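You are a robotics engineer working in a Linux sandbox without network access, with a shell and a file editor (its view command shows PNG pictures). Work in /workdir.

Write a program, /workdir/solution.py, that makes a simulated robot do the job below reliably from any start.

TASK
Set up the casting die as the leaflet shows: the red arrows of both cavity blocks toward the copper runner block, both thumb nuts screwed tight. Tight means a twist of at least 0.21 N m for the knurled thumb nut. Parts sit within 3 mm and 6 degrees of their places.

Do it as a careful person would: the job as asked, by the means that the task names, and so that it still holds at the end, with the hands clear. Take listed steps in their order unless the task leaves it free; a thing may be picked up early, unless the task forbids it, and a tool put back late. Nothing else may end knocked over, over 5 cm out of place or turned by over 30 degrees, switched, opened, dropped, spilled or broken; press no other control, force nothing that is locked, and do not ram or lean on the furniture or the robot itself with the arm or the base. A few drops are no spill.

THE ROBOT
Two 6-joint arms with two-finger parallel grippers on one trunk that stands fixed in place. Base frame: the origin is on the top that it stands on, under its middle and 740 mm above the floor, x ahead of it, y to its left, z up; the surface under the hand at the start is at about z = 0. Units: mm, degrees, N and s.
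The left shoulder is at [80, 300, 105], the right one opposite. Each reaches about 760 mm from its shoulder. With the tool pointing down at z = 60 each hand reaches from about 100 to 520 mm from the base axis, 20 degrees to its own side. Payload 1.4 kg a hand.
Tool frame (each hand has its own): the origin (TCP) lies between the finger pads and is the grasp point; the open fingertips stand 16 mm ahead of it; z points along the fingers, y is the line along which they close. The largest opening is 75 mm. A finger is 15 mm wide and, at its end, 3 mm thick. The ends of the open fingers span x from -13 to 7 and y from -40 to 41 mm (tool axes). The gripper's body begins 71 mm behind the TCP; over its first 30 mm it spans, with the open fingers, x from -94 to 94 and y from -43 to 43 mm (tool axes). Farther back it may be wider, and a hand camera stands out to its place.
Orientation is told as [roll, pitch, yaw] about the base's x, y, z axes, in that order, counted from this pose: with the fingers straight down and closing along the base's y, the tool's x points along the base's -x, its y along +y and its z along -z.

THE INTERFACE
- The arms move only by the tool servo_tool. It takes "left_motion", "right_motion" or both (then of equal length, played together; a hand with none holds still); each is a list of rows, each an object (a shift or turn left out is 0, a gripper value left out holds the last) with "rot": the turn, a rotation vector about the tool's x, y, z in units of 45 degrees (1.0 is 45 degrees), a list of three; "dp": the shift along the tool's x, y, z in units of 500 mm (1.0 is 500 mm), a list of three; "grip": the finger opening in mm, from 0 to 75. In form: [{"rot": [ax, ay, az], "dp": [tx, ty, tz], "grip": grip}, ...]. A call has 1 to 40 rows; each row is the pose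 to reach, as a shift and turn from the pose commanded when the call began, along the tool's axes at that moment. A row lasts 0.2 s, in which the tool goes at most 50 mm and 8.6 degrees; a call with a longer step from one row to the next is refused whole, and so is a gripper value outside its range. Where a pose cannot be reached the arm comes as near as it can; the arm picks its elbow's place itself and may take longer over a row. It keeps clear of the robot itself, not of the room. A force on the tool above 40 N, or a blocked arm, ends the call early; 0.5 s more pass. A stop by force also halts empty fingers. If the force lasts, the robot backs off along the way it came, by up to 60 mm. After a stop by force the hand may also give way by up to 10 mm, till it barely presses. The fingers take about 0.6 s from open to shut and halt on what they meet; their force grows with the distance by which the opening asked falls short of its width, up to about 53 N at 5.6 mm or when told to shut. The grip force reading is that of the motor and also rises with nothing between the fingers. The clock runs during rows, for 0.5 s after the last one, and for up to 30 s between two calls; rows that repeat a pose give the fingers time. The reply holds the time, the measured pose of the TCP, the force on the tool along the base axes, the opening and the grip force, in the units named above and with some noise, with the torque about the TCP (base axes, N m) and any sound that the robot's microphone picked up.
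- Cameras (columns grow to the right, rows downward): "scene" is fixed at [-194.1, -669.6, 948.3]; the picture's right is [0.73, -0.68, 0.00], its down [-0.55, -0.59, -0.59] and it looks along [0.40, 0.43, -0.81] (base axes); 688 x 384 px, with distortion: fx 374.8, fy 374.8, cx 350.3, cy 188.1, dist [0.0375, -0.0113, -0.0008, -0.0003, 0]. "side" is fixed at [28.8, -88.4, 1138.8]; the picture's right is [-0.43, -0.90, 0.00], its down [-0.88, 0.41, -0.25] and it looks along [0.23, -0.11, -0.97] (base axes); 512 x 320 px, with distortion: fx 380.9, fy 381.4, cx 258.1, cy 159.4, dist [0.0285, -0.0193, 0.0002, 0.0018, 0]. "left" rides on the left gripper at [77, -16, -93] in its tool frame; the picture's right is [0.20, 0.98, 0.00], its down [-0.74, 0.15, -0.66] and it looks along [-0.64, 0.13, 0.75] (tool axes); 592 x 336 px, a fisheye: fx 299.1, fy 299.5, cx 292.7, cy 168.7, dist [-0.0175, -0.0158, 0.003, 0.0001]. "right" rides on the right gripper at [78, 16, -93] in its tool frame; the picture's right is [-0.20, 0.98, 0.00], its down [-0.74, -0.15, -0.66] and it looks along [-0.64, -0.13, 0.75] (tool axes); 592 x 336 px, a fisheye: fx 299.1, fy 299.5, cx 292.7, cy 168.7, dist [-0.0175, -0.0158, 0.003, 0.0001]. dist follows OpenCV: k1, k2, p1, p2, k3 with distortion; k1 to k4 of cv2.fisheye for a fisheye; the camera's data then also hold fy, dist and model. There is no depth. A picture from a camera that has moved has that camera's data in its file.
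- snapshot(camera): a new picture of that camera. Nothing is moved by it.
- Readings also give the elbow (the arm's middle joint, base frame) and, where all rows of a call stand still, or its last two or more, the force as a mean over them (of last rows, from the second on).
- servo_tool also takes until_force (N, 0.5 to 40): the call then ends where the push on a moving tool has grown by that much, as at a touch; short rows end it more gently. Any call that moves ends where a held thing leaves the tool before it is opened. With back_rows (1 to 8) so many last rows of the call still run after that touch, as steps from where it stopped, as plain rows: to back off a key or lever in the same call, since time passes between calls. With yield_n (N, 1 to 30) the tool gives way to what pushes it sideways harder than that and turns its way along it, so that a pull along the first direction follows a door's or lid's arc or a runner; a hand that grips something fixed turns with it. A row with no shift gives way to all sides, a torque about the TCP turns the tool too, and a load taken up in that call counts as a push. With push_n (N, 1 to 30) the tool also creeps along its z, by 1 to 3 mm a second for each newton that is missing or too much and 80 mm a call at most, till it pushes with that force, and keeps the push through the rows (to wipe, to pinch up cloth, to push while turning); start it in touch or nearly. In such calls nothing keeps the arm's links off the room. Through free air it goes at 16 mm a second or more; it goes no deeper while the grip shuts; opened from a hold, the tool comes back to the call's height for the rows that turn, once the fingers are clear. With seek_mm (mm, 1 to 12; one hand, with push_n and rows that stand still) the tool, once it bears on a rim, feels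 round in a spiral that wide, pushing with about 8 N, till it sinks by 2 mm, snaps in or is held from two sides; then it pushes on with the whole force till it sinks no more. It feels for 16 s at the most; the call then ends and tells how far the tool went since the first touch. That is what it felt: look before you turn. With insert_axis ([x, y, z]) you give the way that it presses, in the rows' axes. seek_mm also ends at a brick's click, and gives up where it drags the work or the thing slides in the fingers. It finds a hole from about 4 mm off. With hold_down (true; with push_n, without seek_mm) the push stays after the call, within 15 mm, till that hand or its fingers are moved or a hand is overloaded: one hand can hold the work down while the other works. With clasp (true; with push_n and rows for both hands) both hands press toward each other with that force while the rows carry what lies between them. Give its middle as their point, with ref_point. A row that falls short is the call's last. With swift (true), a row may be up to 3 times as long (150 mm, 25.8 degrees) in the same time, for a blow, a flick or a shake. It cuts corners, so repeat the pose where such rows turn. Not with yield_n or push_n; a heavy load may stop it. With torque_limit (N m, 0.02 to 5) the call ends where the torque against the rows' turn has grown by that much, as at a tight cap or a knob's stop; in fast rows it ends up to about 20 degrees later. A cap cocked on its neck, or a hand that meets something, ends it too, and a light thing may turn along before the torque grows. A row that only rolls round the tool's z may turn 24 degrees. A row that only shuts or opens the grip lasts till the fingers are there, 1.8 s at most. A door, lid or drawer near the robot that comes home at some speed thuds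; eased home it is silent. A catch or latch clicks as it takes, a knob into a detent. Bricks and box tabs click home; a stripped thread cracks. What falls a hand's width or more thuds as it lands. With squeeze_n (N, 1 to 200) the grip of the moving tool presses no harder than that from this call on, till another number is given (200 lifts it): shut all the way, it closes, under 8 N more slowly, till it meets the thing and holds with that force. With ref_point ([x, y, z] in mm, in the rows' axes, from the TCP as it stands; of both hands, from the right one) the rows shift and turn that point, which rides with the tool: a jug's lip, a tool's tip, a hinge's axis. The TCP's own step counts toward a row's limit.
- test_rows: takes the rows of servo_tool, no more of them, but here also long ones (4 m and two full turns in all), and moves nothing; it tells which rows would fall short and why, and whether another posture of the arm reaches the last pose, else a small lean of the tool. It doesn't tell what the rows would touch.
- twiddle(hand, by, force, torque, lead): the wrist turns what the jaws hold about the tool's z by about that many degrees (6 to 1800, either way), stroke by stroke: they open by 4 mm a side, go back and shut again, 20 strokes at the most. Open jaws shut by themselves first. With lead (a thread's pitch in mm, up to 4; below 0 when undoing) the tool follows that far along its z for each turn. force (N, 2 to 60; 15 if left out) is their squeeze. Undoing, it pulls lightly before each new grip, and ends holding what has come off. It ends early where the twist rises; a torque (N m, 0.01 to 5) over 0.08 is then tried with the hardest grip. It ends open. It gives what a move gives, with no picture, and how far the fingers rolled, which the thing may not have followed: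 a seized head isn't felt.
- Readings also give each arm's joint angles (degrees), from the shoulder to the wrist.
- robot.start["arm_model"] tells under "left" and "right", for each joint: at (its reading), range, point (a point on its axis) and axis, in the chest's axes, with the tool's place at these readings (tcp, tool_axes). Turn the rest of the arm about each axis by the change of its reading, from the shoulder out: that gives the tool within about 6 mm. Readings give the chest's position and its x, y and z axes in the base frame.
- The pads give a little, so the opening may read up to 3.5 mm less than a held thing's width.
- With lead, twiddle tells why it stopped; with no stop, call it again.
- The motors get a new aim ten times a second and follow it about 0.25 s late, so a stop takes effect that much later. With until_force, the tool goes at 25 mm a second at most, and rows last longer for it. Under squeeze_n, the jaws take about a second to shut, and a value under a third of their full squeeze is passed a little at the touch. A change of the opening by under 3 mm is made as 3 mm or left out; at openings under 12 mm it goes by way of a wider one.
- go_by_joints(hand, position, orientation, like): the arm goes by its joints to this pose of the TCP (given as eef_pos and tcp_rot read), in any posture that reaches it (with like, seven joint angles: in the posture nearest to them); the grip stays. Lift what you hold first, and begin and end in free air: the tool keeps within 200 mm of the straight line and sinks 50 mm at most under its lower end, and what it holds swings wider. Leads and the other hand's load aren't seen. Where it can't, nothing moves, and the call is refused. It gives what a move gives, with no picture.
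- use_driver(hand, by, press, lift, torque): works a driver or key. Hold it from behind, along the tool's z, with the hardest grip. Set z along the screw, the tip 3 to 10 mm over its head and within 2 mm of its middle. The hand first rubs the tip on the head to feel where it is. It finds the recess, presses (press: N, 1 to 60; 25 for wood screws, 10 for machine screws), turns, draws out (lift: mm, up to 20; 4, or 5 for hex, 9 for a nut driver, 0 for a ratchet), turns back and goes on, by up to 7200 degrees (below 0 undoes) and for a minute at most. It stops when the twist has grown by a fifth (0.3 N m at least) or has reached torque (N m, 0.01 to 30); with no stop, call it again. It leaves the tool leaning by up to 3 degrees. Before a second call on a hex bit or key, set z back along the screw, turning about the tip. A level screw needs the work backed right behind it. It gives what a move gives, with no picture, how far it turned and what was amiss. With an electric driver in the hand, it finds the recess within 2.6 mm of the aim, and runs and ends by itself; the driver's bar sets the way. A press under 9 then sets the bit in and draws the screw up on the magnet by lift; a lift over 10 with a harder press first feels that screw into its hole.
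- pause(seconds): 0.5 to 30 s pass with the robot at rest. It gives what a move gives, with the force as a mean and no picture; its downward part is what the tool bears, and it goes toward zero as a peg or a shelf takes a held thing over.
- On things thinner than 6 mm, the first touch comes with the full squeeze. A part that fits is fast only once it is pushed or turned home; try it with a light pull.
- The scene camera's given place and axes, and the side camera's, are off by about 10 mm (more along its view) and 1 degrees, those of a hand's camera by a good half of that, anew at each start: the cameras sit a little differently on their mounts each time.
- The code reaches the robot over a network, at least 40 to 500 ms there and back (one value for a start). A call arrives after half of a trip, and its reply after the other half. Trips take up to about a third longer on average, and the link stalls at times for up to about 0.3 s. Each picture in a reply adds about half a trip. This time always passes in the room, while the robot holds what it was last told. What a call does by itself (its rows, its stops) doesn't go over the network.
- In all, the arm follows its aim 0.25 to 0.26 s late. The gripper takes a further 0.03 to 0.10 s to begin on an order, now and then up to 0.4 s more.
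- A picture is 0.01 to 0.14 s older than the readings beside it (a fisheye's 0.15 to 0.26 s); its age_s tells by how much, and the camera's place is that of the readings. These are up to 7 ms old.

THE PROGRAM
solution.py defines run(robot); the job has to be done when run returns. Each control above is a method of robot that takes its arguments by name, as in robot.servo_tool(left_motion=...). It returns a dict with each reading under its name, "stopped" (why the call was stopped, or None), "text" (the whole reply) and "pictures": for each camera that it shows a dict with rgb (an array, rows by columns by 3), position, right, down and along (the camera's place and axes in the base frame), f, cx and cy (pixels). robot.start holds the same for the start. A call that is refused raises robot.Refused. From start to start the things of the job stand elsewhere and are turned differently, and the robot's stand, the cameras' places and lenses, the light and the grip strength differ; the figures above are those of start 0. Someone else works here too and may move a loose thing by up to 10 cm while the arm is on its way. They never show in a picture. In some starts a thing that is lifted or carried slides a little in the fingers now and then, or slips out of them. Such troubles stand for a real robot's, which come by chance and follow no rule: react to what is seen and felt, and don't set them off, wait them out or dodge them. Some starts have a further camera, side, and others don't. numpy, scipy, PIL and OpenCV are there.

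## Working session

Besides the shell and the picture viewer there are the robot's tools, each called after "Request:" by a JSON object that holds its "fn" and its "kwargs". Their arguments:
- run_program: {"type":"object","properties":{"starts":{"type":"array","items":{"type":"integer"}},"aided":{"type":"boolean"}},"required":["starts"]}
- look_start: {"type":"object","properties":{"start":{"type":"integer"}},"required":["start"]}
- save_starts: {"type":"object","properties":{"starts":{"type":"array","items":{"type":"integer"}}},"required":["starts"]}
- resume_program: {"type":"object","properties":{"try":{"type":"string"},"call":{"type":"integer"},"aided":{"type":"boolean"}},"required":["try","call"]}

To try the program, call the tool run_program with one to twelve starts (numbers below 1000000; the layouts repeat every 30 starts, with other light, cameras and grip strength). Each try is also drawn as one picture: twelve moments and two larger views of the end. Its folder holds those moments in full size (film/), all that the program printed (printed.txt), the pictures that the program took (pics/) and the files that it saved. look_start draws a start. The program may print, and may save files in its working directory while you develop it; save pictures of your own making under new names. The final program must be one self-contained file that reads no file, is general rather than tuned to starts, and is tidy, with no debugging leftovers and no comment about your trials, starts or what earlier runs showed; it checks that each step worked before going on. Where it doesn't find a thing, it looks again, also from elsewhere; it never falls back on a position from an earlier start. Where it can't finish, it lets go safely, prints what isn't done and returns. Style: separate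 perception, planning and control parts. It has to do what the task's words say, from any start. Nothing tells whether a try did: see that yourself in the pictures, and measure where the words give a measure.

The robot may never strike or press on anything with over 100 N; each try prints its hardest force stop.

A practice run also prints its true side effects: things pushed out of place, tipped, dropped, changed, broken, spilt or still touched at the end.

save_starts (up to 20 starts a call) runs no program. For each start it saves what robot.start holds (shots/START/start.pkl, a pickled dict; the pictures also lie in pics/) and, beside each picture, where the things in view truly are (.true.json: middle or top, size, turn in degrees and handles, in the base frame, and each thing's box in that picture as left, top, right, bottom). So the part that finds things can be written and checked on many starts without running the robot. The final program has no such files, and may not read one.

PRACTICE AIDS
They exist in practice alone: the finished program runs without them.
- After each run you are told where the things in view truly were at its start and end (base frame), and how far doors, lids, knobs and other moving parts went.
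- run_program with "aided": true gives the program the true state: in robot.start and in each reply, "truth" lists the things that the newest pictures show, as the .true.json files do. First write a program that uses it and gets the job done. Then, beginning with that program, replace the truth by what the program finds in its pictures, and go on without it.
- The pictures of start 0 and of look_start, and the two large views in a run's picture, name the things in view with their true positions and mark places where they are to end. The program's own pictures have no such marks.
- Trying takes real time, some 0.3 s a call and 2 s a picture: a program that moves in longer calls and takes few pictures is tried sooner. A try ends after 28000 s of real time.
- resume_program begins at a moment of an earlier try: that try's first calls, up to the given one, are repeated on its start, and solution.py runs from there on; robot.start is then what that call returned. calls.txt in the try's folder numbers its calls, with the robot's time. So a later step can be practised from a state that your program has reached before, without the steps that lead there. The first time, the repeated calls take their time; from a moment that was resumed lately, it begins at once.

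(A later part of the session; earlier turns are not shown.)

```bash
cd /workdir && cat src/20_chain.py src/30_picture.py src/32_match.py src/34_world.py
```

```text
# ======================================================================================
# Models: the arm
# ======================================================================================

MOVING_JOINTS = [0, 1, 3, 4, 5, 6]


class Chain:
    """An arm's nominal kinematics."""

    def __init__(self, start, side):
        model = start["arm_model"][side]
        chest = np.array([0.0, 0.0, start["chest position"][2]])
        self.rest = np.array(model["at"])[MOVING_JOINTS]
        self.limits = np.array(model["range"])[MOVING_JOINTS]
        self.points = np.array(model["point"])[MOVING_JOINTS] + chest
        axes = np.array(model["axis"])[MOVING_JOINTS]
        self.axes = axes / np.linalg.norm(axes, axis=1, keepdims=True)
        self.tool = from_axes(model["tcp"] + chest, model["tool_axes"])
        self.foot = np.append(self.points[0, :2], 0.0)
        self.screws = np.hstack([np.cross(self.points, self.axes), self.axes])
        self.generators = np.zeros((6, 4, 4))
        for generator, screw in zip(self.generators, self.screws):
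            generator[:3, :3], generator[:3, 3] = skew(screw[3:]), screw[:3]
        self.squares = self.generators @ self.generators

    def links(self, joints):
        """How far each link is displaced from where it is at the rest angles."""
        angles = ((joints - self.rest) * RAD)[:, None, None]
        steps = np.eye(4) + np.sin(angles) * self.generators + (1 - np.cos(angles)) * self.squares
        return np.array(list(itertools.accumulate(steps, np.matmul)))

    def pose(self, joints):
        return self.links(joints)[-1] @ self.tool

    def forward(self, joints):
        """The tool's pose, and the twist that a degree of each joint gives it (base frame)."""
        links = self.links(joints)
        axes = np.einsum("jab,jb->ja", links[:, :3, :3], self.axes)
        x, y, z = (np.einsum("jab,jb->ja", links[:, :3, :3], self.points) + links[:, :3, 3]).T
        u, v, w = axes.T
        moments = np.array([y * w - z * v, z * u - x * w, x * v - y * u])
        return links[-1] @ self.tool, np.vstack([moments * RAD, axes.T])

    def spine(self, joints):
        """Points along the links from the shoulder to the wrist."""
        links = self.links(joints)
        knots = (np.einsum("jab,jb->ja", links[:, :3, :3], self.points) + links[:, :3, 3])[1:]
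        return np.vstack([np.linspace(a, b, count) for a, b, count in zip(knots, knots[1:], (7, 7, 3, 2))])

    def slack(self, joints):
        """How far the joints are from their limits."""
        return min((joints - self.limits[:, 0]).min(), (self.limits[:, 1] - joints).min())

    def bearing(self, point):
        return np.arctan2(point[1] - self.foot[1], point[0] - self.foot[0]) / RAD

    def radius(self, point):
        return length(point[:2] - self.foot[:2])

    def guess(self, target):
        bearing = self.bearing(target[:3, 3])
        roll = wrap(yaw_of(target @ turn(z=90)) - 90 - bearing)
        reach = self.radius(target[:3, 3]) - 250
        return np.array([bearing * self.axes[0, 2], 10 + reach / 5, 105 - reach / 4, 65, 90, roll * self.axes[5, 2]])

    def solve(self, target, seed=None, forward=None, margin=4.0):
        """The joint angles that bring the tool to `target`, or None."""
        joints = self.guess(target) if seed is None else np.array(seed, float)
        weights = np.array([1, 1, 1, 3, 3, 3.0])
        for _ in range(25):
            pose, twists = (forward or self.forward)(joints)
            error = to_twist(inverse(pose) @ target) * weights
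            if np.abs(error).max() < 0.01:
                return joints if self.slack(joints) > margin else None
            jacobian = adjoint(inverse(pose)) @ twists * weights[:, None]
            step = np.linalg.solve(jacobian.T @ jacobian + 0.002 * np.eye(6), jacobian.T @ error)
            joints = joints + step * min(1.0, 30 / np.abs(step).max())
        return None

    def steps(self, start, end, stride=36.0):
        """The straight way between two postures, in steps of at most `stride` and a sixth of that in degrees."""
        poses = [self.pose(joints) for joints in np.linspace(start, end, 5)]
        twists = np.array([to_twist(inverse(a) @ b) for a, b in zip(poses, poses[1:])])
        pace = 4 * max(np.linalg.norm(twists[:, :3], axis=1).max(), 6 * np.linalg.norm(twists[:, 3:], axis=1).max())
        return np.linspace(start, end, 2 + int(pace / stride))[1:]

    def polar(self, bearing, radius, height, roll=0.0, pitch=0.0):
        """A tool pose told from the arm's foot."""
        return shift(*(self.foot[:2] + radius * heading(bearing)), height) @ tool_attitude(bearing + roll, pitch)
# ======================================================================================
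# Perception: pictures
# ======================================================================================


def camera_pose(data):
    return from_axes(data["position"], [data["right"], data["down"], data["along"]])


class Picture:
    """A picture of a hand's fisheye camera, with the arm's posture when it was taken."""

    def __init__(self, data, side, posture, gap):
        self.side, self.posture, self.gap = side, posture, gap
        self.focal, self.centre = np.array([data["f"], data["fy"]]), np.array([data["cx"], data["cy"]])
        self.lens = data["dist"]
        self.rgb = data["rgb"].astype(np.float32)
        self.height, self.width = self.rgb.shape[:2]
        self.light = (self.rgb / 255) ** 2.2
        self.tone = cv2.GaussianBlur(np.sqrt(self.rgb + 10) * 20, (0, 0), 0.6)
        self.rim = np.ones((self.height, self.width), np.uint8)
        cv2.circle(self.rim, tuple(self.centre.astype(int).tolist()), 298, 0, -1)
        self.rim[:3] = self.rim[-3:] = self.rim[:, :3] = self.rim[:, -3:] = 1
        self.blind = self.rim > 0
        self.shown = {}

    def bend(self, angle):
        square = np.minimum(angle * angle, 2.2)
        return 1 + square * (self.lens[0] + square * (self.lens[1] + square * (self.lens[2] + square * self.lens[3])))

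    def project(self, points):
        aside = np.hypot(points[..., 0], points[..., 1]) + 1e-9
        angle = np.arctan2(aside, points[..., 2])
        return points[..., :2] * (angle * self.bend(angle) / aside)[..., None] * self.focal + self.centre

    def rays(self, pixels):
        offsets = (np.asarray(pixels, float) - self.centre) / self.focal
        angle = bent = np.linalg.norm(offsets, axis=-1) + 1e-9
        for _ in range(6):
            angle = bent / self.bend(angle)
        return np.concatenate([offsets * (np.sin(angle) / bent)[..., None], np.cos(angle)[..., None]], axis=-1)

    def sample(self, image, pixels, method=cv2.INTER_LINEAR):
        return cv2.remap(image, pixels.astype(np.float32), None, method, borderMode=cv2.BORDER_REPLICATE)

    def lookup(self, image, pixels):
        columns, rows = np.moveaxis(np.round(pixels).astype(int), -1, 0)
        return image[rows.clip(0, self.height - 1), columns.clip(0, self.width - 1)]

    def shows(self, pixels):
        return ~self.lookup(self.blind, pixels)

    def silhouette(self, shape, view):
        """The pixels that a shape covers."""
        mask = np.zeros_like(self.rim)
        for corners in shape.pieces:
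            points = apply(view, corners)
            rays = points[:, :2] / np.maximum(points[:, 2:], 5)
            outline = points[ConvexHull(rays).vertices]
            shares = np.linspace(0, 1, 8, endpoint=False)[None, :, None]
            outline = outline[:, None] * (1 - shares) + np.roll(outline, -1, axis=0)[:, None] * shares
            cv2.fillPoly(mask, [np.round(self.project(outline.reshape(-1, 3)) * 8).astype(np.int32)], 1, shift=3)
        return mask

    def colours(self, grey):
        """Masks of the colours, told against the bench's wood; `grey` marks pixels known to be grey."""
        red, green, blue = np.moveaxis(np.log(cv2.GaussianBlur(self.rgb, (0, 0), 0.8) + 6), -1, 0)
        warmth, tint = red - blue, green - (red + blue) / 2
        neutral = np.median(warmth[grey])
        wood = ~self.blind & (np.abs(warmth - neutral - 0.35) < 0.17) & (green > 4.3)
        if wood.sum() < 500:
            wood = ~self.blind
        warmth, tint, light = (channel - np.median(channel[wood]) for channel in (warmth, tint, green))
        cool, warm = warmth < -0.15, warmth > 0.22
        grey = cool & (warmth > -0.8)
        masks = {
            "wood": ~cool & ~warm & (np.abs(tint) < 0.04) & (light > -0.9) & (light < 0.45),
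            "blue": warmth < -0.8,
            "grey": grey,
            "pale": grey & (light > -0.55),
            "dark": (cool | (light < -1.0)) & ~warm & (light < -0.3) & (warmth > -0.95),
            "brown": ~cool & (tint < -0.04) & (light < -0.3) & (warmth < 0.45),
            "copper": warm & (tint < 0.1 * warmth),
            "brass": warm & (tint > 0.1 * warmth),
            "red": (tint < -0.12) & (warmth > 0),
        }
        glint = (self.rgb[..., 0] > 225) & (light > 0.3)
        for metal in ("brass", "copper"):
            masks[metal] = grown_into(masks[metal], glint | (~cool & (tint > 0.04) & (metal == "brass")))
        return {name: mask & ~self.blind for name, mask in masks.items()}


def grown_into(mask, more):
    """The mask with those patches of `more` that touch it."""
    _, labels = cv2.connectedComponents(cv2.dilate((mask | more).astype(np.uint8), np.ones((3, 3))))
    return np.isin(labels, np.unique(labels[mask])) & (cv2.morphologyEx(
        (mask | more).astype(np.uint8), cv2.MORPH_CLOSE, np.ones((3, 3))) > 0)
# ======================================================================================
# Perception: matching a shape to a picture's edges
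# ======================================================================================


@dataclass
class Match:
    """A shape's pose in the camera's frame, and how well the picture bears it out."""
    view: np.ndarray
    information: np.ndarray
    pull: np.ndarray
    support: float
    seen: float
    count: int


class Edges:
    """The edges of a shape that a picture shows, and how they move with the shape's pose."""

    def __init__(self, picture, shape, view, blockers):
        self.picture = picture
        points, tangents = shape.edges(inverse(view)[:3, 3])
        total = len(points)
        seen = picture.shows(picture.project(apply(view, points)))
        for other, other_view in blockers:
            if seen.any():
                relative = apply(inverse(other_view) @ view, points[seen])
                seen[seen] = ~other.hides(relative, inverse(other_view)[:3, 3], grown=-0.3)
        points, tangents = points[seen], tangents[seen]
        self.count, self.seen = len(points), len(points) / max(total, 1)
        self.pixels = picture.project(apply(view, points))
        slopes = np.stack([picture.project(apply(view, points + step)) - self.pixels for step in np.eye(3) * 0.1], 2) * 10
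        along = np.einsum("nij,nj->ni", slopes, tangents)
        stretch = np.linalg.norm(along, axis=1) + 1e-9
        self.along = along / stretch[:, None]
        self.across = self.along[:, ::-1] * (1, -1)
        gradient = np.einsum("ni,nij->nj", self.across, slopes)
        self.jacobian = np.hstack([gradient, np.cross(points, gradient) * RAD])
        self.tolerance = np.hypot(0.62, 0.22 * np.linalg.norm(gradient, axis=1))
        self.worth = np.clip(stretch * 2.5 / 4, 0, 1)

    def profiles(self, image, steps, offsets=0.0):
        across = (np.reshape(offsets, (-1, 1)) + steps)[..., None] * self.across[:, None]
        return sum(self.picture.sample(image, (self.pixels + k * self.along)[:, None] + across, cv2.INTER_CUBIC)
                   for k in (-1, 0, 1)) / 3

    def strengths(self, reach):
        """How much each place across each edge looks like an edge, in half pixels."""
        steps = np.arange(-np.ceil(reach) - 1, np.ceil(reach) + 1.25, 0.5)
        profile = self.profiles(self.picture.tone, steps)
        contrast = np.linalg.norm(profile[:, 2:] - profile[:, :-2], axis=2) / 3 ** 0.5
        peaks = (contrast[:, 1:-1] >= contrast[:, 2:]) & (contrast[:, 1:-1] > contrast[:, :-2])
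        return steps[2:-2], np.where(peaks, contrast[:, 1:-1] ** 2 / (contrast[:, 1:-1] ** 2 + 6.0 ** 2), 0)

    def nearest(self, reach):
        """The offset and the strength of the likeliest edge; it is centred in linear light."""
        steps, strengths = self.strengths(reach)
        best = (strengths * np.exp(-0.5 * (steps / (0.6 * reach)) ** 2)).argmax(axis=1)
        offsets, fine = steps[best], np.arange(-2.5, 2.75, 0.5)
        profile = self.profiles(self.picture.light, fine, offsets)
        rise = profile[:, 2:] - profile[:, :-2]
        rise = np.maximum((rise * rise[:, 4:5]).sum(axis=2), 0) ** 2
        centre = np.zeros(self.count)
        for _ in range(3):
            weights = rise * np.exp(-0.5 * ((fine[1:-1] - centre[:, None]) / 1.3) ** 2)
            centre = weights @ fine[1:-1] / (weights.sum(axis=1) + 1e-20)
        return offsets + centre, strengths[np.arange(self.count), best]

    def spread(self, covariance):
        """How many pixels the edges may be off."""
        return np.sqrt(np.percentile(np.einsum("ni,ij,nj->n", self.jacobian, covariance, self.jacobian), 90))

    def search(self, covariance, most=24.0):
        """The twist that lays the most edges on edges, by narrowing down a cloud of guesses."""
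        random = np.random.default_rng(0)
        reach = min(most, 3 * self.spread(covariance) + 2)
        steps, strengths = self.strengths(reach)
        root, stiffness = np.linalg.cholesky(covariance), np.linalg.inv(covariance)
        guesses = random.normal(size=(1200, 6)) @ root.T
        for tolerance in np.geomspace(max(reach / 5, 1.0), 0.7, 5):
            near = np.exp(-0.5 * ((steps[:, None] - steps) / tolerance) ** 2)
            scores = np.pad((strengths[:, :, None] * near.astype(np.float32)).max(axis=1), ((0, 0), (1, 1)))
            places = np.round((guesses @ self.jacobian.T - steps[0]) * 2 + 1).astype(int).clip(0, len(steps) + 1)
            merit = scores[np.arange(self.count), places] @ self.worth / self.worth.sum()
            merit -= 0.004 * np.einsum("ni,ij,nj->n", guesses, stiffness, guesses)
            best = guesses[np.argsort(-merit)[:50]]
            scatter = np.linalg.cholesky(0.5 * np.cov(best.T) + 1e-4 * covariance)
            guesses = np.vstack([best, np.repeat(best, 15, axis=0) + random.normal(size=(750, 6)) @ scatter.T])
        return best[0]


def match_shape(picture, shape, expected, covariance, blockers=(), start=None, within=None):
    """Fits a shape that is expected at a pose in the camera's frame; None if too little of it shows.

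    With `start` no search is needed; `within` says that the outline is right to so many pixels.
    """
    covariance = covariance + np.eye(6) * 1e-4
    view = expected if start is None else start
    edges = Edges(picture, shape, view, blockers)
    if edges.count < 12:
        return None
    stiffness = np.linalg.inv(covariance)
    doubt = covariance
    if within:
        doubt = np.linalg.inv(stiffness + edges.jacobian.T @ edges.jacobian / edges.count / within ** 2)
    if start is None and edges.spread(doubt) > 0.9:
        view = view @ from_twist(edges.search(doubt))
    for reach in (3.0, 2.0, 2.0):
        edges = Edges(picture, shape, view, blockers)
        if edges.count < 12:
            return None
        offsets, strengths = edges.nearest(reach)
        prior, step = to_twist(inverse(view) @ expected), np.zeros(6)
        for _ in range(4):
            misfit = offsets - edges.jacobian @ step
            weights = edges.worth * strengths / (1 + (misfit / (reach / 4)) ** 2) ** 2
            weights = weights / edges.tolerance ** 2 / (1 + weights.sum() / 150)
            information = edges.jacobian.T @ (edges.jacobian * weights[:, None])
            pull = edges.jacobian.T @ (weights * offsets)
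            step = np.linalg.solve(information + stiffness, pull + stiffness @ prior)
        view = view @ from_twist(step)
    support = (strengths * np.exp(-0.5 * (misfit / edges.tolerance) ** 2)) @ edges.worth / edges.worth.sum()
    return Match(view, information, pull - information @ step, support, edges.seen, edges.count)
# ======================================================================================
# Perception: the filter
# ======================================================================================

SIDES = ("left", "right")
FRICTION_LAG = np.array([0.35, 0.95, 1.0, 0.6, 0.65, 0.6])

# What keeps an arm's true pose from its readings: (mean, standard deviation) of six numbers each.
ARM_ERRORS = {
    "offset": (0, [1.7, 0.7, 0.7, 2.8, 2, 2.8]),
    "base": ([0, 0, -1, 0, -0.9, 0], [2, 2, 3, 0.4, 0.5, 0.7]),
    "mount": (0, [3.5, 3.5, 8, 0.4, 0.4, 0.4]),
    "backlash": ([-0.13, -0.02, 0, -0.03, -0.16, -0.25], [0.04, 0.02, 0.02, 0.04, 0.05, 0.08]),
    "sag": ([0, 0.8, 0.5, 4, 4, 4], [0.01, 0.5, 0.5, 2, 2, 2]),
    "play": (0, [0.06, 0.03, 0.03, 0.07, 0.09, 0.13]),
}
MODEL_DOUBT = np.diag(np.square([0.15, 0.15, 0.2, 0.2, 0.2, 0.1]))
ON_BENCH = np.array([10, 10, 0.1, 0.1, 0.1, 6])
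SLID = np.array([4.0, 0.4, 4.0, 1.5, 10.0, 1.5])
IN_STAND = np.array([0.7, 0.7, 0.3, 1.2, 1.2, 0.1])


def opposite(side):
    return SIDES[side == "left"]


def doubt_about(kind, pose, deviation, axes=None):
    """The covariance of a pose that may shift along and turn about given axes through the thing's middle."""
    frame = np.eye(4) if axes is None else axes.copy()
    frame[:3, 3] = apply(pose, kind.middle)
    spread = adjoint(inverse(pose) @ frame) * deviation
    return spread @ spread.T


class Body:
    """A thing whose pose is followed. It rests on the bench (no parent), on a body or in a hand (a side)."""

    def __init__(self, kind, slot):
        self.kind, self.slot = kind, slot
        self.parent, self.origin = None, np.eye(4)
        self.fitted = False
        self.arrow_votes = 0


class World:
    """A Kalman filter over the errors of both arms and the poses of all bodies."""

    def __init__(self, chains, mounts):
        self.chains, self.mounts = chains, mounts
        self.mean, self.covariance = np.zeros(0), np.zeros((0, 0))
        self.errors = {side: {name: self.allot(*prior) for name, prior in ARM_ERRORS.items()} for side in SIDES}
        self.trunk = trunk_shape([chain.foot for chain in chains.values()])
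        self.postures = {}
        self.bodies = []
        self.fingers = {side: Body(None, self.allot(0, 0.3)) for side in SIDES}
        for side, fingers in self.fingers.items():
            fingers.parent = side

    def allot(self, mean, deviation):
        slot = slice(len(self.mean), len(self.mean) + 6)
        self.mean, self.covariance = np.pad(self.mean, (0, 6)), np.pad(self.covariance, (0, 6))
        self.reset(slot, mean, np.diag(np.ones(6) * np.square(deviation)))
        return slot

    def reset(self, slot, mean, covariance):
        self.mean[slot] = mean
        self.covariance[slot] = self.covariance[:, slot] = 0
        self.covariance[slot, slot] = covariance

    def add(self, kind, pose, parent=None, deviation=ON_BENCH):
        body = Body(kind, self.allot(0, 1))
        self.bodies.append(body)
        self.put(body, pose, parent, deviation)
        return body

    def put(self, body, pose, parent=None, deviation=ON_BENCH, axes=None):
        """Starts a body afresh at a pose in the base frame; `deviation` is along the base's axes or `axes`."""
        body.parent, body.origin = parent, inverse(self.frame(parent)[0]) @ pose
        self.reset(body.slot, 0, doubt_about(body.kind, pose, deviation, axes))

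    def shake(self, body, deviation):
        """Allows that a body has moved a little."""
        self.covariance[body.slot, body.slot] += doubt_about(body.kind, self.pose(body), deviation)

    def flip(self, body):
        """Turns a body's frame half round about its z."""
        change = np.eye(len(self.mean))
        change[body.slot, body.slot] = adjoint(turn(z=180))
        body.origin = body.origin @ turn(z=180)
        self.mean, self.covariance = change @ self.mean, change @ self.covariance @ change.T

    def of_kind(self, kind):
        return [body for body in self.bodies if body.kind is kind]

    def missing(self, kinds):
        return [kind for kind in kinds if len(self.of_kind(kind)) < kind.count]

    def lose(self, body):
        """Stops following a body; its origin keeps where it was last."""
        self.put(body, self.pose(body))
        self.bodies.remove(body)

    def set_posture(self, side, joints, lag):
        """Tells where an arm is now. The play in its joints is partly kept over a short move."""
        if side in self.postures:
            kept = np.exp(-np.abs(joints - self.postures[side][0]) / 1.5)
            slot, scale = self.errors[side]["play"], np.ones(len(self.mean))
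            scale[slot] = kept
            self.mean *= scale
            self.covariance *= np.outer(scale, scale)
            self.covariance[slot, slot] += np.diag((1 - kept ** 2) * np.square(ARM_ERRORS["play"][1]))
        self.postures[side] = (np.array(joints), np.clip(lag / FRICTION_LAG, -1, 1))

    def true_forward(self, side, joints, lag=0.0):
        """The tool's true pose at these readings, and the twists of the joints."""
        return self.tool_at(side, joints, lag)[:2]

    def solve(self, side, target, seed=None, margin=3.0):
        """The readings at which the tool truly is at `target`, or None."""
        chain = self.chains[side]
        if seed is None:
            seed = chain.solve(target, margin=-12) if chain.radius(target[:3, 3]) < 720 else None
        return None if seed is None else chain.solve(target, seed, lambda joints: self.true_forward(side, joints), margin)

    def tool_at(self, side, joints, lag):
        chain, errors = self.chains[side], {name: self.mean[slot] for name, slot in self.errors[side].items()}
        pose, twists = chain.forward(joints)
        x, y, _ = apply(pose, (-30, 0, -90))
        levers = -(twists[2] / RAD + twists[3] * y - twists[4] * x) / 1000
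        pose, twists = chain.forward(joints + errors["offset"] + errors["backlash"] * lag + errors["sag"] * levers
                                     + errors["play"])
        base = shift(*chain.foot) @ from_twist(errors["base"]) @ shift(*-chain.foot)
        return base @ pose, adjoint(base) @ twists, levers

    def frame(self, owner):
        """The pose of the bench, a hand or a body, and its twists for a change of each number in the filter."""
        slopes = np.zeros((6, len(self.mean)))
        if owner is None:
            return np.eye(4), slopes
        if owner in SIDES:
            (joints, lag), slots = self.postures[owner], self.errors[owner]
            pose, twists, levers = self.tool_at(owner, joints, lag)
            slopes[:, slots["offset"]] = slopes[:, slots["play"]] = twists
            slopes[:, slots["backlash"]], slopes[:, slots["sag"]] = twists * lag, twists * levers
            slopes[:, slots["base"]] = adjoint(shift(*self.chains[owner].foot))
            return pose, slopes
        pose, slopes = self.frame(owner.parent)
        return self.chained(pose @ owner.origin, slopes, owner.slot)

    def chained(self, pose, slopes, slot):
        moved = pose @ from_twist(self.mean[slot])
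        pivot = pose.copy()
        pivot[:3, 3] = moved[:3, 3]
        slopes[:, slot] = adjoint(pivot)
        return moved, slopes

    def pose(self, owner):
        return self.frame(owner)[0]

    def camera(self, side):
        pose, slopes = self.frame(side)
        return self.chained(pose @ self.mounts[side], slopes, self.errors[side]["mount"])

    def view(self, side, body):
        """A body's pose in a camera's frame, and its slopes in the body's own frame."""
        (camera, camera_slopes), (pose, slopes) = self.camera(side), self.frame(body)
        return inverse(camera) @ pose, adjoint(inverse(pose)) @ (slopes - camera_slopes)

    def leeway(self, side, body):
        """What may put a body well off where a camera expects it: it slid in the hand, or the joints played."""
        more = np.zeros_like(self.covariance)
        if body.parent == side and body.kind:
            more[body.slot, body.slot] = doubt_about(body.kind, self.pose(body), SLID, self.pose(side))
        else:
            slot = self.errors[side]["play"]
            more[slot, slot] = np.diag(np.square(ARM_ERRORS["play"][1])) * 49
        return more

    def expect(self, side, body, leeway=0.0):
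        """A body's pose in a camera's frame and its covariance, with a share of the leeway."""
        view, slopes = self.view(side, body)
        return view, slopes @ (self.covariance + leeway ** 2 * self.leeway(side, body)) @ slopes.T

    def expect_at(self, side, kind, pose):
        """Like `expect`, for a thing that is not followed yet."""
        camera, slopes = self.camera(side)
        slopes = adjoint(inverse(pose)) @ slopes
        return inverse(camera) @ pose, slopes @ self.covariance @ slopes.T + doubt_about(kind, pose, ON_BENCH)

    def make_room_for(self, side, body, match):
        """Allows as much of the leeway as a match needs; False if even all of it can't explain the match."""
        for share in (0, 0.3, 0.6, 1):
            view, covariance = self.expect(side, body, share)
            urge = match.pull + match.information @ to_twist(inverse(view) @ match.view)
            spread = match.information + match.information @ (covariance + MODEL_DOUBT) @ match.information
            if urge @ np.linalg.solve(spread + 1e-3 * np.eye(6), urge) < (16 if share < 1 else 30):
                self.covariance += share ** 2 * self.leeway(side, body)
                return True
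        return False

    def absorb(self, side, body, match):
        """Takes a match in, as an iterated Kalman step, unless it is too surprising."""
        if not self.make_room_for(side, body, match):
            return False
        before = self.mean.copy()
        for _ in range(3):
            view, slopes = self.view(side, body)
            shared = self.covariance @ slopes.T
            gain = shared @ np.linalg.inv(np.eye(6) + match.information @ slopes @ shared)
            misfit = to_twist(inverse(match.view) @ view) + slopes @ (before - self.mean)
            self.mean = before + gain @ (match.pull - match.information @ misfit)
        self.covariance -= gain @ match.information @ shared.T
        self.covariance = (self.covariance + self.covariance.T) / 2
        return True

    def loosen(self, factor):
        """Forgets some of what was learnt, so that new pictures count for more."""
        self.covariance *= factor
```

```bash
cd /workdir && cat src/36_finder.py src/38_eyes.py src/39_bench.py src/50_space.py
```

```text
# ======================================================================================
# Perception: finding things that are not followed yet
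# ======================================================================================


@dataclass
class Sighting:
    kind: Kind
    rest: tuple
    pose: np.ndarray
    score: float
    picture: Picture
    match: Match

    @property
    def middle(self):
        return apply(self.pose, self.kind.middle)


def on_level(camera, rays, z):
    """Where rays given in the camera's frame meet a level plane."""
    rays = rays @ camera[:3, :3].T
    return camera[:2, 3] + rays[..., :2] * ((z - camera[2, 3]) / np.minimum(rays[..., 2], -0.05))[..., None]


def patches(mask, least=25):
    """The outlines of a mask's connected patches."""
    mask = cv2.morphologyEx(mask.astype(np.uint8), cv2.MORPH_CLOSE, np.ones((3, 3)))
    contours, _ = cv2.findContours(cv2.morphologyEx(mask, cv2.MORPH_OPEN, np.ones((2, 2))),
                                   cv2.RETR_EXTERNAL, cv2.CHAIN_APPROX_NONE)
    return [contour for contour in contours if cv2.contourArea(contour) >= least]


def shadow_of(kind, pose, eye, level):
    """The outline that a thing throws on a level plane as seen from `eye`."""
    corners = apply(pose, kind.shape.corners[kind.shape.corners[:, 2] <= kind.size[2] + 0.1])
    points = eye[:2] + (corners[:, :2] - eye[:2]) * ((level - eye[2]) / (corners[:, 2:] - eye[2]))
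    return cv2.convexHull(points.astype(np.float32))[:, 0]


def place_outline(picture, camera, colours, patch, kind, rest, floor):
    """Slides and turns a thing's outline over a patch of its colour: the best pose and its score, or None."""
    eye, level = camera[:3, 3], floor + kind.size[2] / 2
    border = on_level(camera, picture.rays(patch[:, 0]), level)
    middle = (border.min(axis=0) + border.max(axis=0)) / 2
    area = cv2.contourArea(shadow_of(kind, kind.resting(rest, *middle, 0, floor), eye, level))
    if length(middle - eye[:2]) > 2.2 * (eye[2] - level) or not 0.3 < cv2.contourArea(border.astype(np.float32)) / area < 3.5:
        return None

    cell = area ** 0.5 / 18
    reach = int((length(kind.size) * 0.5 + kind.size[2] * 0.6) / cell) + 4
    low, high = border.min(axis=0) - reach * cell, border.max(axis=0) + reach * cell
    grid = np.stack(np.meshgrid(*(np.arange(a, b, cell) for a, b in zip(low, high)), [level]), axis=-1)[:, :, 0]
    pixels = picture.project(apply(inverse(camera), grid))
    filled = cv2.drawContours(colours[kind.colour].astype(np.uint8), [patch], 0, 1, -1) > 0
    inside = picture.sample(np.select([filled, colours["wood"], picture.blind], [1, -1, 0], -0.2).astype(np.float32), pixels)
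    outside = picture.sample(np.select([filled, colours["wood"], picture.blind], [-1, 1, 0], 0.5).astype(np.float32), pixels)

    upright = rest == (0, 0)
    yaws = [0.0] if kind.round and upright else np.arange(0, 360 if kind.round else 180, 4 if kind in LANDMARKS else 12)
    best = (0.0, None)
    for yaw in yaws:
        outline = (shadow_of(kind, kind.resting(rest, *middle, yaw, floor), eye, level) - middle) / cell + reach
        core = cv2.fillConvexPoly(np.zeros((2 * reach + 1,) * 2, np.float32), (outline * 16 + 0.5).astype(np.int32), 1, shift=4)
        ring = cv2.dilate(core, np.ones((7, 7))) - core
        scores = (cv2.matchTemplate(inside, core / core.sum(), cv2.TM_CCORR)
                  + cv2.matchTemplate(outside, ring / max(ring.sum(), 1), cv2.TM_CCORR)) / 2
        _, score, _, place = cv2.minMaxLoc(scores)
        if score > best[0]:
            best = (score, kind.resting(rest, *(low + (np.array(place) + reach) * cell), yaw, floor))
    return best if best[0] > 0.4 else None
# ======================================================================================
# Perception: keeping the world up to date
# ======================================================================================


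def backed(sightings):
    """Each sighting with its score raised by the best two that agree with it from other pictures."""
    for sighting in sightings:
        others = sorted((other.score for other in sightings
                         if other.kind is sighting.kind and other.rest == sighting.rest and other.picture is not sighting.picture
                         and length(other.middle - sighting.middle) < 9), reverse=True)
        yield sighting, sighting.score + 0.25 * sum(others[:2])


class Eyes:
    """Reads pictures into the world."""

    def __init__(self, world):
        self.world = world

    def enter(self, picture):
        """Sets the world to the picture's posture and blinds the pixels that the fingers cover."""
        world, side = self.world, picture.side
        world.set_posture(side, *picture.posture)
        view = world.view(side, world.fingers[side])[0]
        fingers = picture.silhouette(finger_shape(picture.gap, inverse(view)[:3, 3]), view)
        picture.blind = (cv2.dilate(fingers, np.ones((5, 5))) | picture.rim) > 0
        picture.grey = (cv2.erode(fingers, np.ones((9, 9))) > picture.rim)

    def find_fingers(self, picture):
        """Learns from the fingers' outlines how the camera sits on the hand."""
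        world, side = self.world, picture.side
        world.set_posture(side, *picture.posture)
        picture.blind = picture.rim > 0
        picture.blind[285:] = True
        view, covariance = world.expect(side, world.fingers[side])
        shape = finger_shape(picture.gap, inverse(view)[:3, 3])
        shape.solids = []
        start = view
        for scale in (1.0, 0.2):
            start = start @ from_twist(Edges(picture, shape, start, ()).search(covariance * scale, 45))
        world.absorb(side, world.fingers[side], match_shape(picture, shape, view, covariance, start=start))

    def blockers(self, picture, view, kind, body=None):
        """The followed bodies that may hide a part of a thing, with their poses in the camera's frame."""
        camera = inverse(self.world.camera(picture.side)[0])
        middle, found = apply(view, kind.middle), []
        for other in self.world.bodies:
            other_view = camera @ self.world.pose(other)
            centre = apply(other_view, other.kind.middle)
            share = np.clip(centre @ middle / (middle @ middle), 0, 1)
            if other is not body and length(centre - share * middle) < (length(kind.size) + length(other.kind.size)) / 2:
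                found.append((other.kind.shape, other_view))
        return found

    def match(self, picture, body):
        """Matches a body where it is expected, and farther round if that fits badly; None if it hardly shows."""
        best = None
        for leeway in (0, 0.9):
            view, covariance = self.world.expect(picture.side, body, leeway)
            middle = apply(view, body.kind.middle)
            if middle[2] < 0.3 * length(middle) or length(middle) > 520:
                return None
            match = match_shape(picture, body.kind.shape, view, covariance, self.blockers(picture, view, body.kind, body))
            if match and (match.seen > 0.3 or match.count > 40) and (not best or match.support > best.support + 0.08):
                best = match
            if not best or best.support > 0.66:
                break
        return best

    def follow(self, picture, bodies):
        """Takes in where the picture shows these bodies. Returns whether it does, for each that it ought to show."""
        shown = {}
        for body in bodies:
            match = self.match(picture, body)
            if match:
                shown[body] = match.support > body.kind.least_support and self.world.absorb(picture.side, body, match)
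                if shown[body] and body.kind is CAVITY and not body.fitted and body.parent is None:
                    self.read_arrows(picture, body)
        return shown

    def sight(self, picture, kinds):
        """Everything in the picture that may be a thing of these kinds."""
        camera, colours = self.world.camera(picture.side)[0], picture.colours(picture.grey)
        sightings = []
        for kind in kinds:
            for patch, rest in itertools.product(patches(colours[kind.colour]), kind.rests):
                floor = self.floor_under(picture, camera, patch, kind)
                placed = place_outline(picture, camera, colours, patch, kind, rest, floor)
                if placed:
                    view, covariance = self.world.expect_at(picture.side, kind, placed[1])
                    match = match_shape(picture, kind.shape, view, covariance, within=4 if kind in LANDMARKS else 2)
                    if match:
                        sightings.append(Sighting(kind, rest, placed[1], placed[0] * match.support, picture, match))
        return sightings

    def floor_under(self, picture, camera, patch, kind):
        """The height of what a thing stands on: the bench, or the plate if that still lies there."""
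        for plate in self.world.of_kind(PLATE):
            if kind in LOOSE and plate.parent is None:
                z = PLATE.size[2] + kind.size[2] * 0.6
                spot = on_level(camera, picture.rays(patch[:, 0].mean(axis=0)), z)
                if np.all(np.abs(apply(inverse(self.world.pose(plate)), (*spot, z))[:2]) < np.array(PLATE.size[:2]) / 2):
                    return PLATE.size[2]
        return 0.0

    def take_landmarks(self, pictures, kinds):
        """Starts following the big things, best sightings first; they also reveal the arms' errors."""
        world, sightings = self.world, []
        for picture in pictures if kinds else []:
            self.enter(picture)
            sightings += self.sight(picture, kinds)
        for sighting in sorted(sightings, key=lambda sighting: -sighting.match.support * sighting.match.seen):
            if sighting.match.support > 0.58 and sighting.match.seen > 0.5:
                self.enter(sighting.picture)
                self.confirm((world.of_kind(sighting.kind) or [world.add(sighting.kind, sighting.pose)])[0], sighting)

    def confirm(self, body, sighting):
        """Takes a sighting in as one of this body, which may be followed half a turn round."""
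        match = sighting.match
        if not body.kind.round and abs(wrap(yaw_of(sighting.pose) - yaw_of(self.world.pose(body)))) > 90:
            flip = adjoint(turn(z=180))
            match = replace(match, view=match.view @ turn(z=180), information=flip.T @ match.information @ flip,
                            pull=flip.T @ match.pull)
        self.world.absorb(sighting.picture.side, body, match)

    def take_loose(self, pictures, kinds):
        """Adds the missing bodies of these kinds that the pictures show best."""
        world, sightings = self.world, []
        for picture in pictures:
            self.enter(picture)
            sightings += [sighting for sighting in self.sight(picture, kinds) if not self.on_robot(sighting.middle)]
        for sighting, backing in sorted(backed(sightings), key=lambda pair: -pair[1]):
            if backing > 0.42 and world.missing([sighting.kind]) and self.vacant(sighting):
                self.enter(sighting.picture)
                self.confirm(world.add(sighting.kind, sighting.pose), sighting)

    def on_robot(self, point):
        return length(point[:2]) < 55 or any(chain.radius(point) < 55 for chain in self.world.chains.values())

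    def vacant(self, sighting, but=None):
        """Whether no followed body is where this thing was sighted."""
        for body in self.world.bodies:
            local = apply(inverse(self.world.pose(body)), sighting.middle)
            room = 0 if body.kind is PLATE else min(sighting.kind.size[:2]) * 0.3
            if body is not but and ConvexHull(body.kind.shape.corners[:, :2]).equations.dot((*local[:2], 1)).max() < room \
                    and local[2] < body.kind.size[2] + 2 + 3 * room:
                return False
        return True

    def take_pillars(self, pictures):
        """Looks into each hole of the stand for the pillars that are still missing."""
        world = self.world
        for stand in world.of_kind(STAND) if world.missing([PILLAR]) else []:
            spots = [world.pose(stand) @ shift(x, 0, STAND_FLOOR) for x in STAND_HOLES]
            supports = [[] for _ in spots]
            for picture in pictures:
                self.enter(picture)
                view, covariance = world.expect(picture.side, stand)
                for x, support in zip(STAND_HOLES, supports):
                    spot = shift(x, 0, STAND_FLOOR)
                    carry = adjoint(inverse(spot))
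                    doubt = carry @ covariance @ carry.T + doubt_about(PILLAR, spot, IN_STAND)
                    match = match_shape(picture, PILLAR.shape, view @ spot, doubt, [(STAND.shape, view)])
                    if match and match.seen > 0.5 and length(match.view[:3, 3]) < 420:
                        support.append(match.support)
            scores = [np.sum(support) / (len(support) + 0.3) for support in supports]
            for index in np.argsort(scores)[::-1]:
                taken = any(length((world.pose(body) - spots[index])[:3, 3]) < 20 for body in world.of_kind(PILLAR))
                if scores[index] > 0.24 and not taken and world.missing([PILLAR]):
                    world.add(PILLAR, spots[index], stand, IN_STAND)

    def read_arrows(self, picture, body):
        """Votes on which end of a cavity block its red arrows are at, and turns its frame to them."""
        view = self.world.view(picture.side, body)[0]
        redness = cv2.GaussianBlur(np.log((picture.rgb[..., 0] + 6) / (picture.rgb[..., 1] + 6)), (0, 0), 1.0)
        top = CAVITY.shape.points * (0.8, 0.8, 0) + (0, 0, CAVITY.size[2])
        plain = np.median(picture.lookup(redness, picture.project(apply(view, top))))
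        for end in (1, -1):
            pixels = picture.project(apply(view, ARROW_SPOTS * (end, 1, 1)))
            red = (picture.lookup(redness, pixels) - plain > 0.15)[picture.shows(pixels)]
            body.arrow_votes += end * (2 * red.sum() - len(red))
        if body.arrow_votes < 0:
            self.world.flip(body)
            body.arrow_votes *= -1
class Bench:
    """A map of where the bench's wood shows, and of where something stands that is not followed."""

    CELL = 10.0

    def __init__(self):
        self.xs, self.ys = np.arange(-250, 850, self.CELL), np.arange(-1100, 1100, self.CELL)
        self.cells = np.stack(np.meshgrid(self.xs, self.ys, [0.0], indexing="ij"), axis=-1)[:, :, 0]
        self.wood = np.zeros(self.cells.shape[:2], bool)
        self.other, self.top = np.zeros_like(self.wood), np.zeros_like(self.wood)
        self.heights = np.zeros(self.wood.shape)
        self.ahead, self.right, self.left = 450.0, -420.0, 420.0

    def forget(self):
        self.wood[:] = self.other[:] = False

    def take(self, picture, world):
        camera = inverse(world.camera(picture.side)[0])
        covered = picture.blind.astype(np.uint8)
        for body in world.bodies:
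            view = camera @ world.pose(body)
            if view[2, 3] > 0.3 * length(view[:3, 3]):
                covered |= picture.silhouette(body.kind.shape, view)
        covered = cv2.dilate(covered, np.ones((7, 7))) > 0
        wood = cv2.medianBlur(picture.colours(picture.grey)["wood"].astype(np.uint8), 5) > 0
        points = apply(camera, self.cells)
        pixels = picture.project(points)
        seen = (np.linalg.norm(points, axis=2) < 620) & ~picture.lookup(covered, pixels)
        self.wood |= seen & picture.lookup(wood, pixels)
        self.other |= seen & ~picture.lookup(wood, pixels)
        self.top = cv2.morphologyEx(self.wood.astype(np.uint8), cv2.MORPH_OPEN, np.ones((3, 3))) > 0
        if self.top.any():
            x, y, _ = self.cells[self.top].T
            self.ahead = max(np.percentile(x, 99.5), 450)
            self.right, self.left = min(np.percentile(y, 0.3), -420), max(np.percentile(y, 99.7), 420)

    def find_clutter(self, world):
        """Gives what is neither wood nor followed a height; the wider it is, the higher it may be."""
        clutter = self.other & ~self.wood
        for foot, reach in [(chain.foot, (60, 125)) for chain in world.chains.values()] + [(np.zeros(3), (70, 70))]:
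            clutter &= np.any(np.abs(self.cells - foot)[..., :2] > reach, axis=2)
        clutter[self.xs < 100] = False
        clutter = cv2.morphologyEx(clutter.astype(np.uint8), cv2.MORPH_OPEN, np.ones((2, 2)))
        clutter = cv2.morphologyEx(clutter, cv2.MORPH_CLOSE, np.ones((4, 4))) * (clutter | ~self.top)
        depth = cv2.distanceTransform(clutter, cv2.DIST_L2, 3) * self.CELL
        self.heights = np.where(clutter, np.minimum(10 + 2.2 * depth, 330), 0)

    def index(self, points):
        return tuple(np.round((points[..., axis] - values[0]) / self.CELL).astype(int).clip(0, len(values) - 1)
                     for axis, values in enumerate((self.xs, self.ys)))

    def room(self, points):
        """How far points are from the walls behind and beside the bench, and from unknown things on it."""
        heights = self.heights[self.index(points)]
        over = np.where(heights > 0, points[:, 2] - heights, np.inf)
        return min(over.min(), self.ahead - points[:, 0].max() + 10, points[:, 1].min() - self.right + 10,
                   self.left - points[:, 1].max() + 10)

    def bare(self, radius):
        """The places round which the wood shows for so far."""
        wood = cv2.morphologyEx(self.wood.astype(np.uint8), cv2.MORPH_CLOSE, np.ones((2, 2)))
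        return self.cells[cv2.distanceTransform(wood, cv2.DIST_L2, 3) * self.CELL > radius]
# ======================================================================================
# Planning: free space
# ======================================================================================

MAST = mast_shape()
ROOMY = 25.0
LINK_RADIUS = 42.0
HIGH_POSTURE = np.array([0.0, -5, 85, 80, 90, 0])


def raised(joints, share):
    return joints + (HIGH_POSTURE - joints) * share * np.array([0, 1, 1, 1, 1, 0])


def distance_between(shape, pose, other, other_pose):
    relative = inverse(other_pose) @ pose
    return min(other.nearest(apply(relative, shape.probes), ROOMY), shape.nearest(apply(inverse(relative), other.probes), ROOMY))


class Space:
    """What stands in one arm's way at the moment."""

    def __init__(self, world, bench, side, without=None, parked=None):
        """The body `without` is left out; with `parked`, the other arm is taken to be in its posture there."""
        self.world, self.bench, self.side, self.chain = world, bench, side, world.chains[side]
        self.things = [(body.kind.shape, world.pose(body))
                       for body in world.bodies if body.parent != side and body is not without]
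        other = opposite(side)
        posture = parked[other] if parked else world.postures[other][0]
        self.things.append((hand_shape(OPEN), world.true_forward(other, posture)[0]))
        self.other_spine = world.chains[other].spine(posture)
        self.middles = np.array([apply(pose, np.mean(shape.bounds, axis=0)) for shape, pose in self.things])
        self.radii = np.array([length(np.ptp(shape.bounds, axis=0)) / 2 for shape, _ in self.things])

    def room_of(self, shape, pose):
        """How far a shape is from everything but the bench's top."""
        points = apply(pose, shape.probes)
        room = min(self.world.trunk.nearest(points, ROOMY), self.bench.room(points),
                   cdist(points[::3], self.other_spine).min() - LINK_RADIUS)
        for index in np.flatnonzero(cdist(self.middles, points[::3]).min(axis=1) < self.radii + ROOMY):
            room = min(room, distance_between(shape, pose, *self.things[index]))
        return room

    def room(self, joints, gap, load=None):
        """The room round the arm, its hand and its load (a shape and its pose in the hand), and the room below them."""
        tool = self.world.true_forward(self.side, joints)[0]
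        spine, hand = self.chain.spine(joints), hand_shape(2 * round(gap / 2))
        flanks = (spine[2:, None] + LINK_RADIUS * np.array([[1, 0, 0], [0, 1, 0], [0, -1, 0], [0, 0, -1]])).reshape(-1, 3)
        room = min(self.bench.room(flanks), cdist(spine, self.other_spine).min() - 2 * LINK_RADIUS,
                   MAST.nearest(spine, 2 * LINK_RADIUS) - LINK_RADIUS + 10)
        below = np.inf
        for shape, pose in [(hand, tool)] + ([(load[0], tool @ load[1])] if load else []):
            room = min(room, self.room_of(shape, pose),
                       shape.nearest(apply(inverse(pose), spine[:7]), 2 * LINK_RADIUS) - LINK_RADIUS + 12)
            below = min(below, apply(pose, shape.corners)[:, 2].min())
        return room, below

    def room_along(self, corners, gap, load, enough):
        """The least room on the straight ways between postures; near both ends less is needed."""
        path = np.vstack([corners[:1]] + [self.chain.steps(a, b, 22) for a, b in zip(corners, corners[1:])])
        places = np.array([self.chain.pose(joints)[:3, 3] for joints in path])
        turned = np.minimum(np.abs(path - path[0]).max(axis=1), np.abs(path - path[-1]).max(axis=1))
        away = np.maximum(cdist(places, places[[0, -1]]).min(axis=1), turned)
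        least = ROOMY
        for index in np.random.default_rng(0).permutation(np.arange(1, len(path) - 1)):
            least = min(least, min(self.room(path[index], gap, load)) + max(0, 16 - away[index] / 3))
            if least < enough:
                break
        return least

    def route(self, start, end, gap, load=None):
        """Postures that lead from one to another in free air, the lowest way first; None if there is none."""
        best_room, best = -np.inf, []

        def detours():
            yield []
            for shares in sorted(itertools.product((0.12, 0.3, 0.6, 1.0), repeat=2), key=sum):
                yield [raised(start, shares[0]), raised(end, shares[1])]
            random = np.random.default_rng(0)
            for count in range(500):
                first, along, last = random.random(3)
                corners = np.array([raised(start, first), raised(start + (end - start) * along, 1), raised(end, last)])
                if count > 60 and count % 3 and len(best) == 3:
                    corners = best
                sizes = random.choice((0, 0.3, 1), (3, 1)) * (15, 15, 15, 10, 5, 40)
                yield np.clip(corners + random.normal(size=(3, 6)) * sizes, *(self.chain.limits + (6, -6)).T)

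        for detour in detours():
            if len(detour) == 3 and len(best) < 3 and best_room <= 3:
                best_room = -np.inf
            room = self.room_along([start, *detour, end], gap, load, best_room)
            if room > best_room:
                best_room, best = room, detour
            if best_room > 18 or (best_room > 12 and len(detour) > 2):
                break
        return [*best, end] if best_room > 3 else None
```

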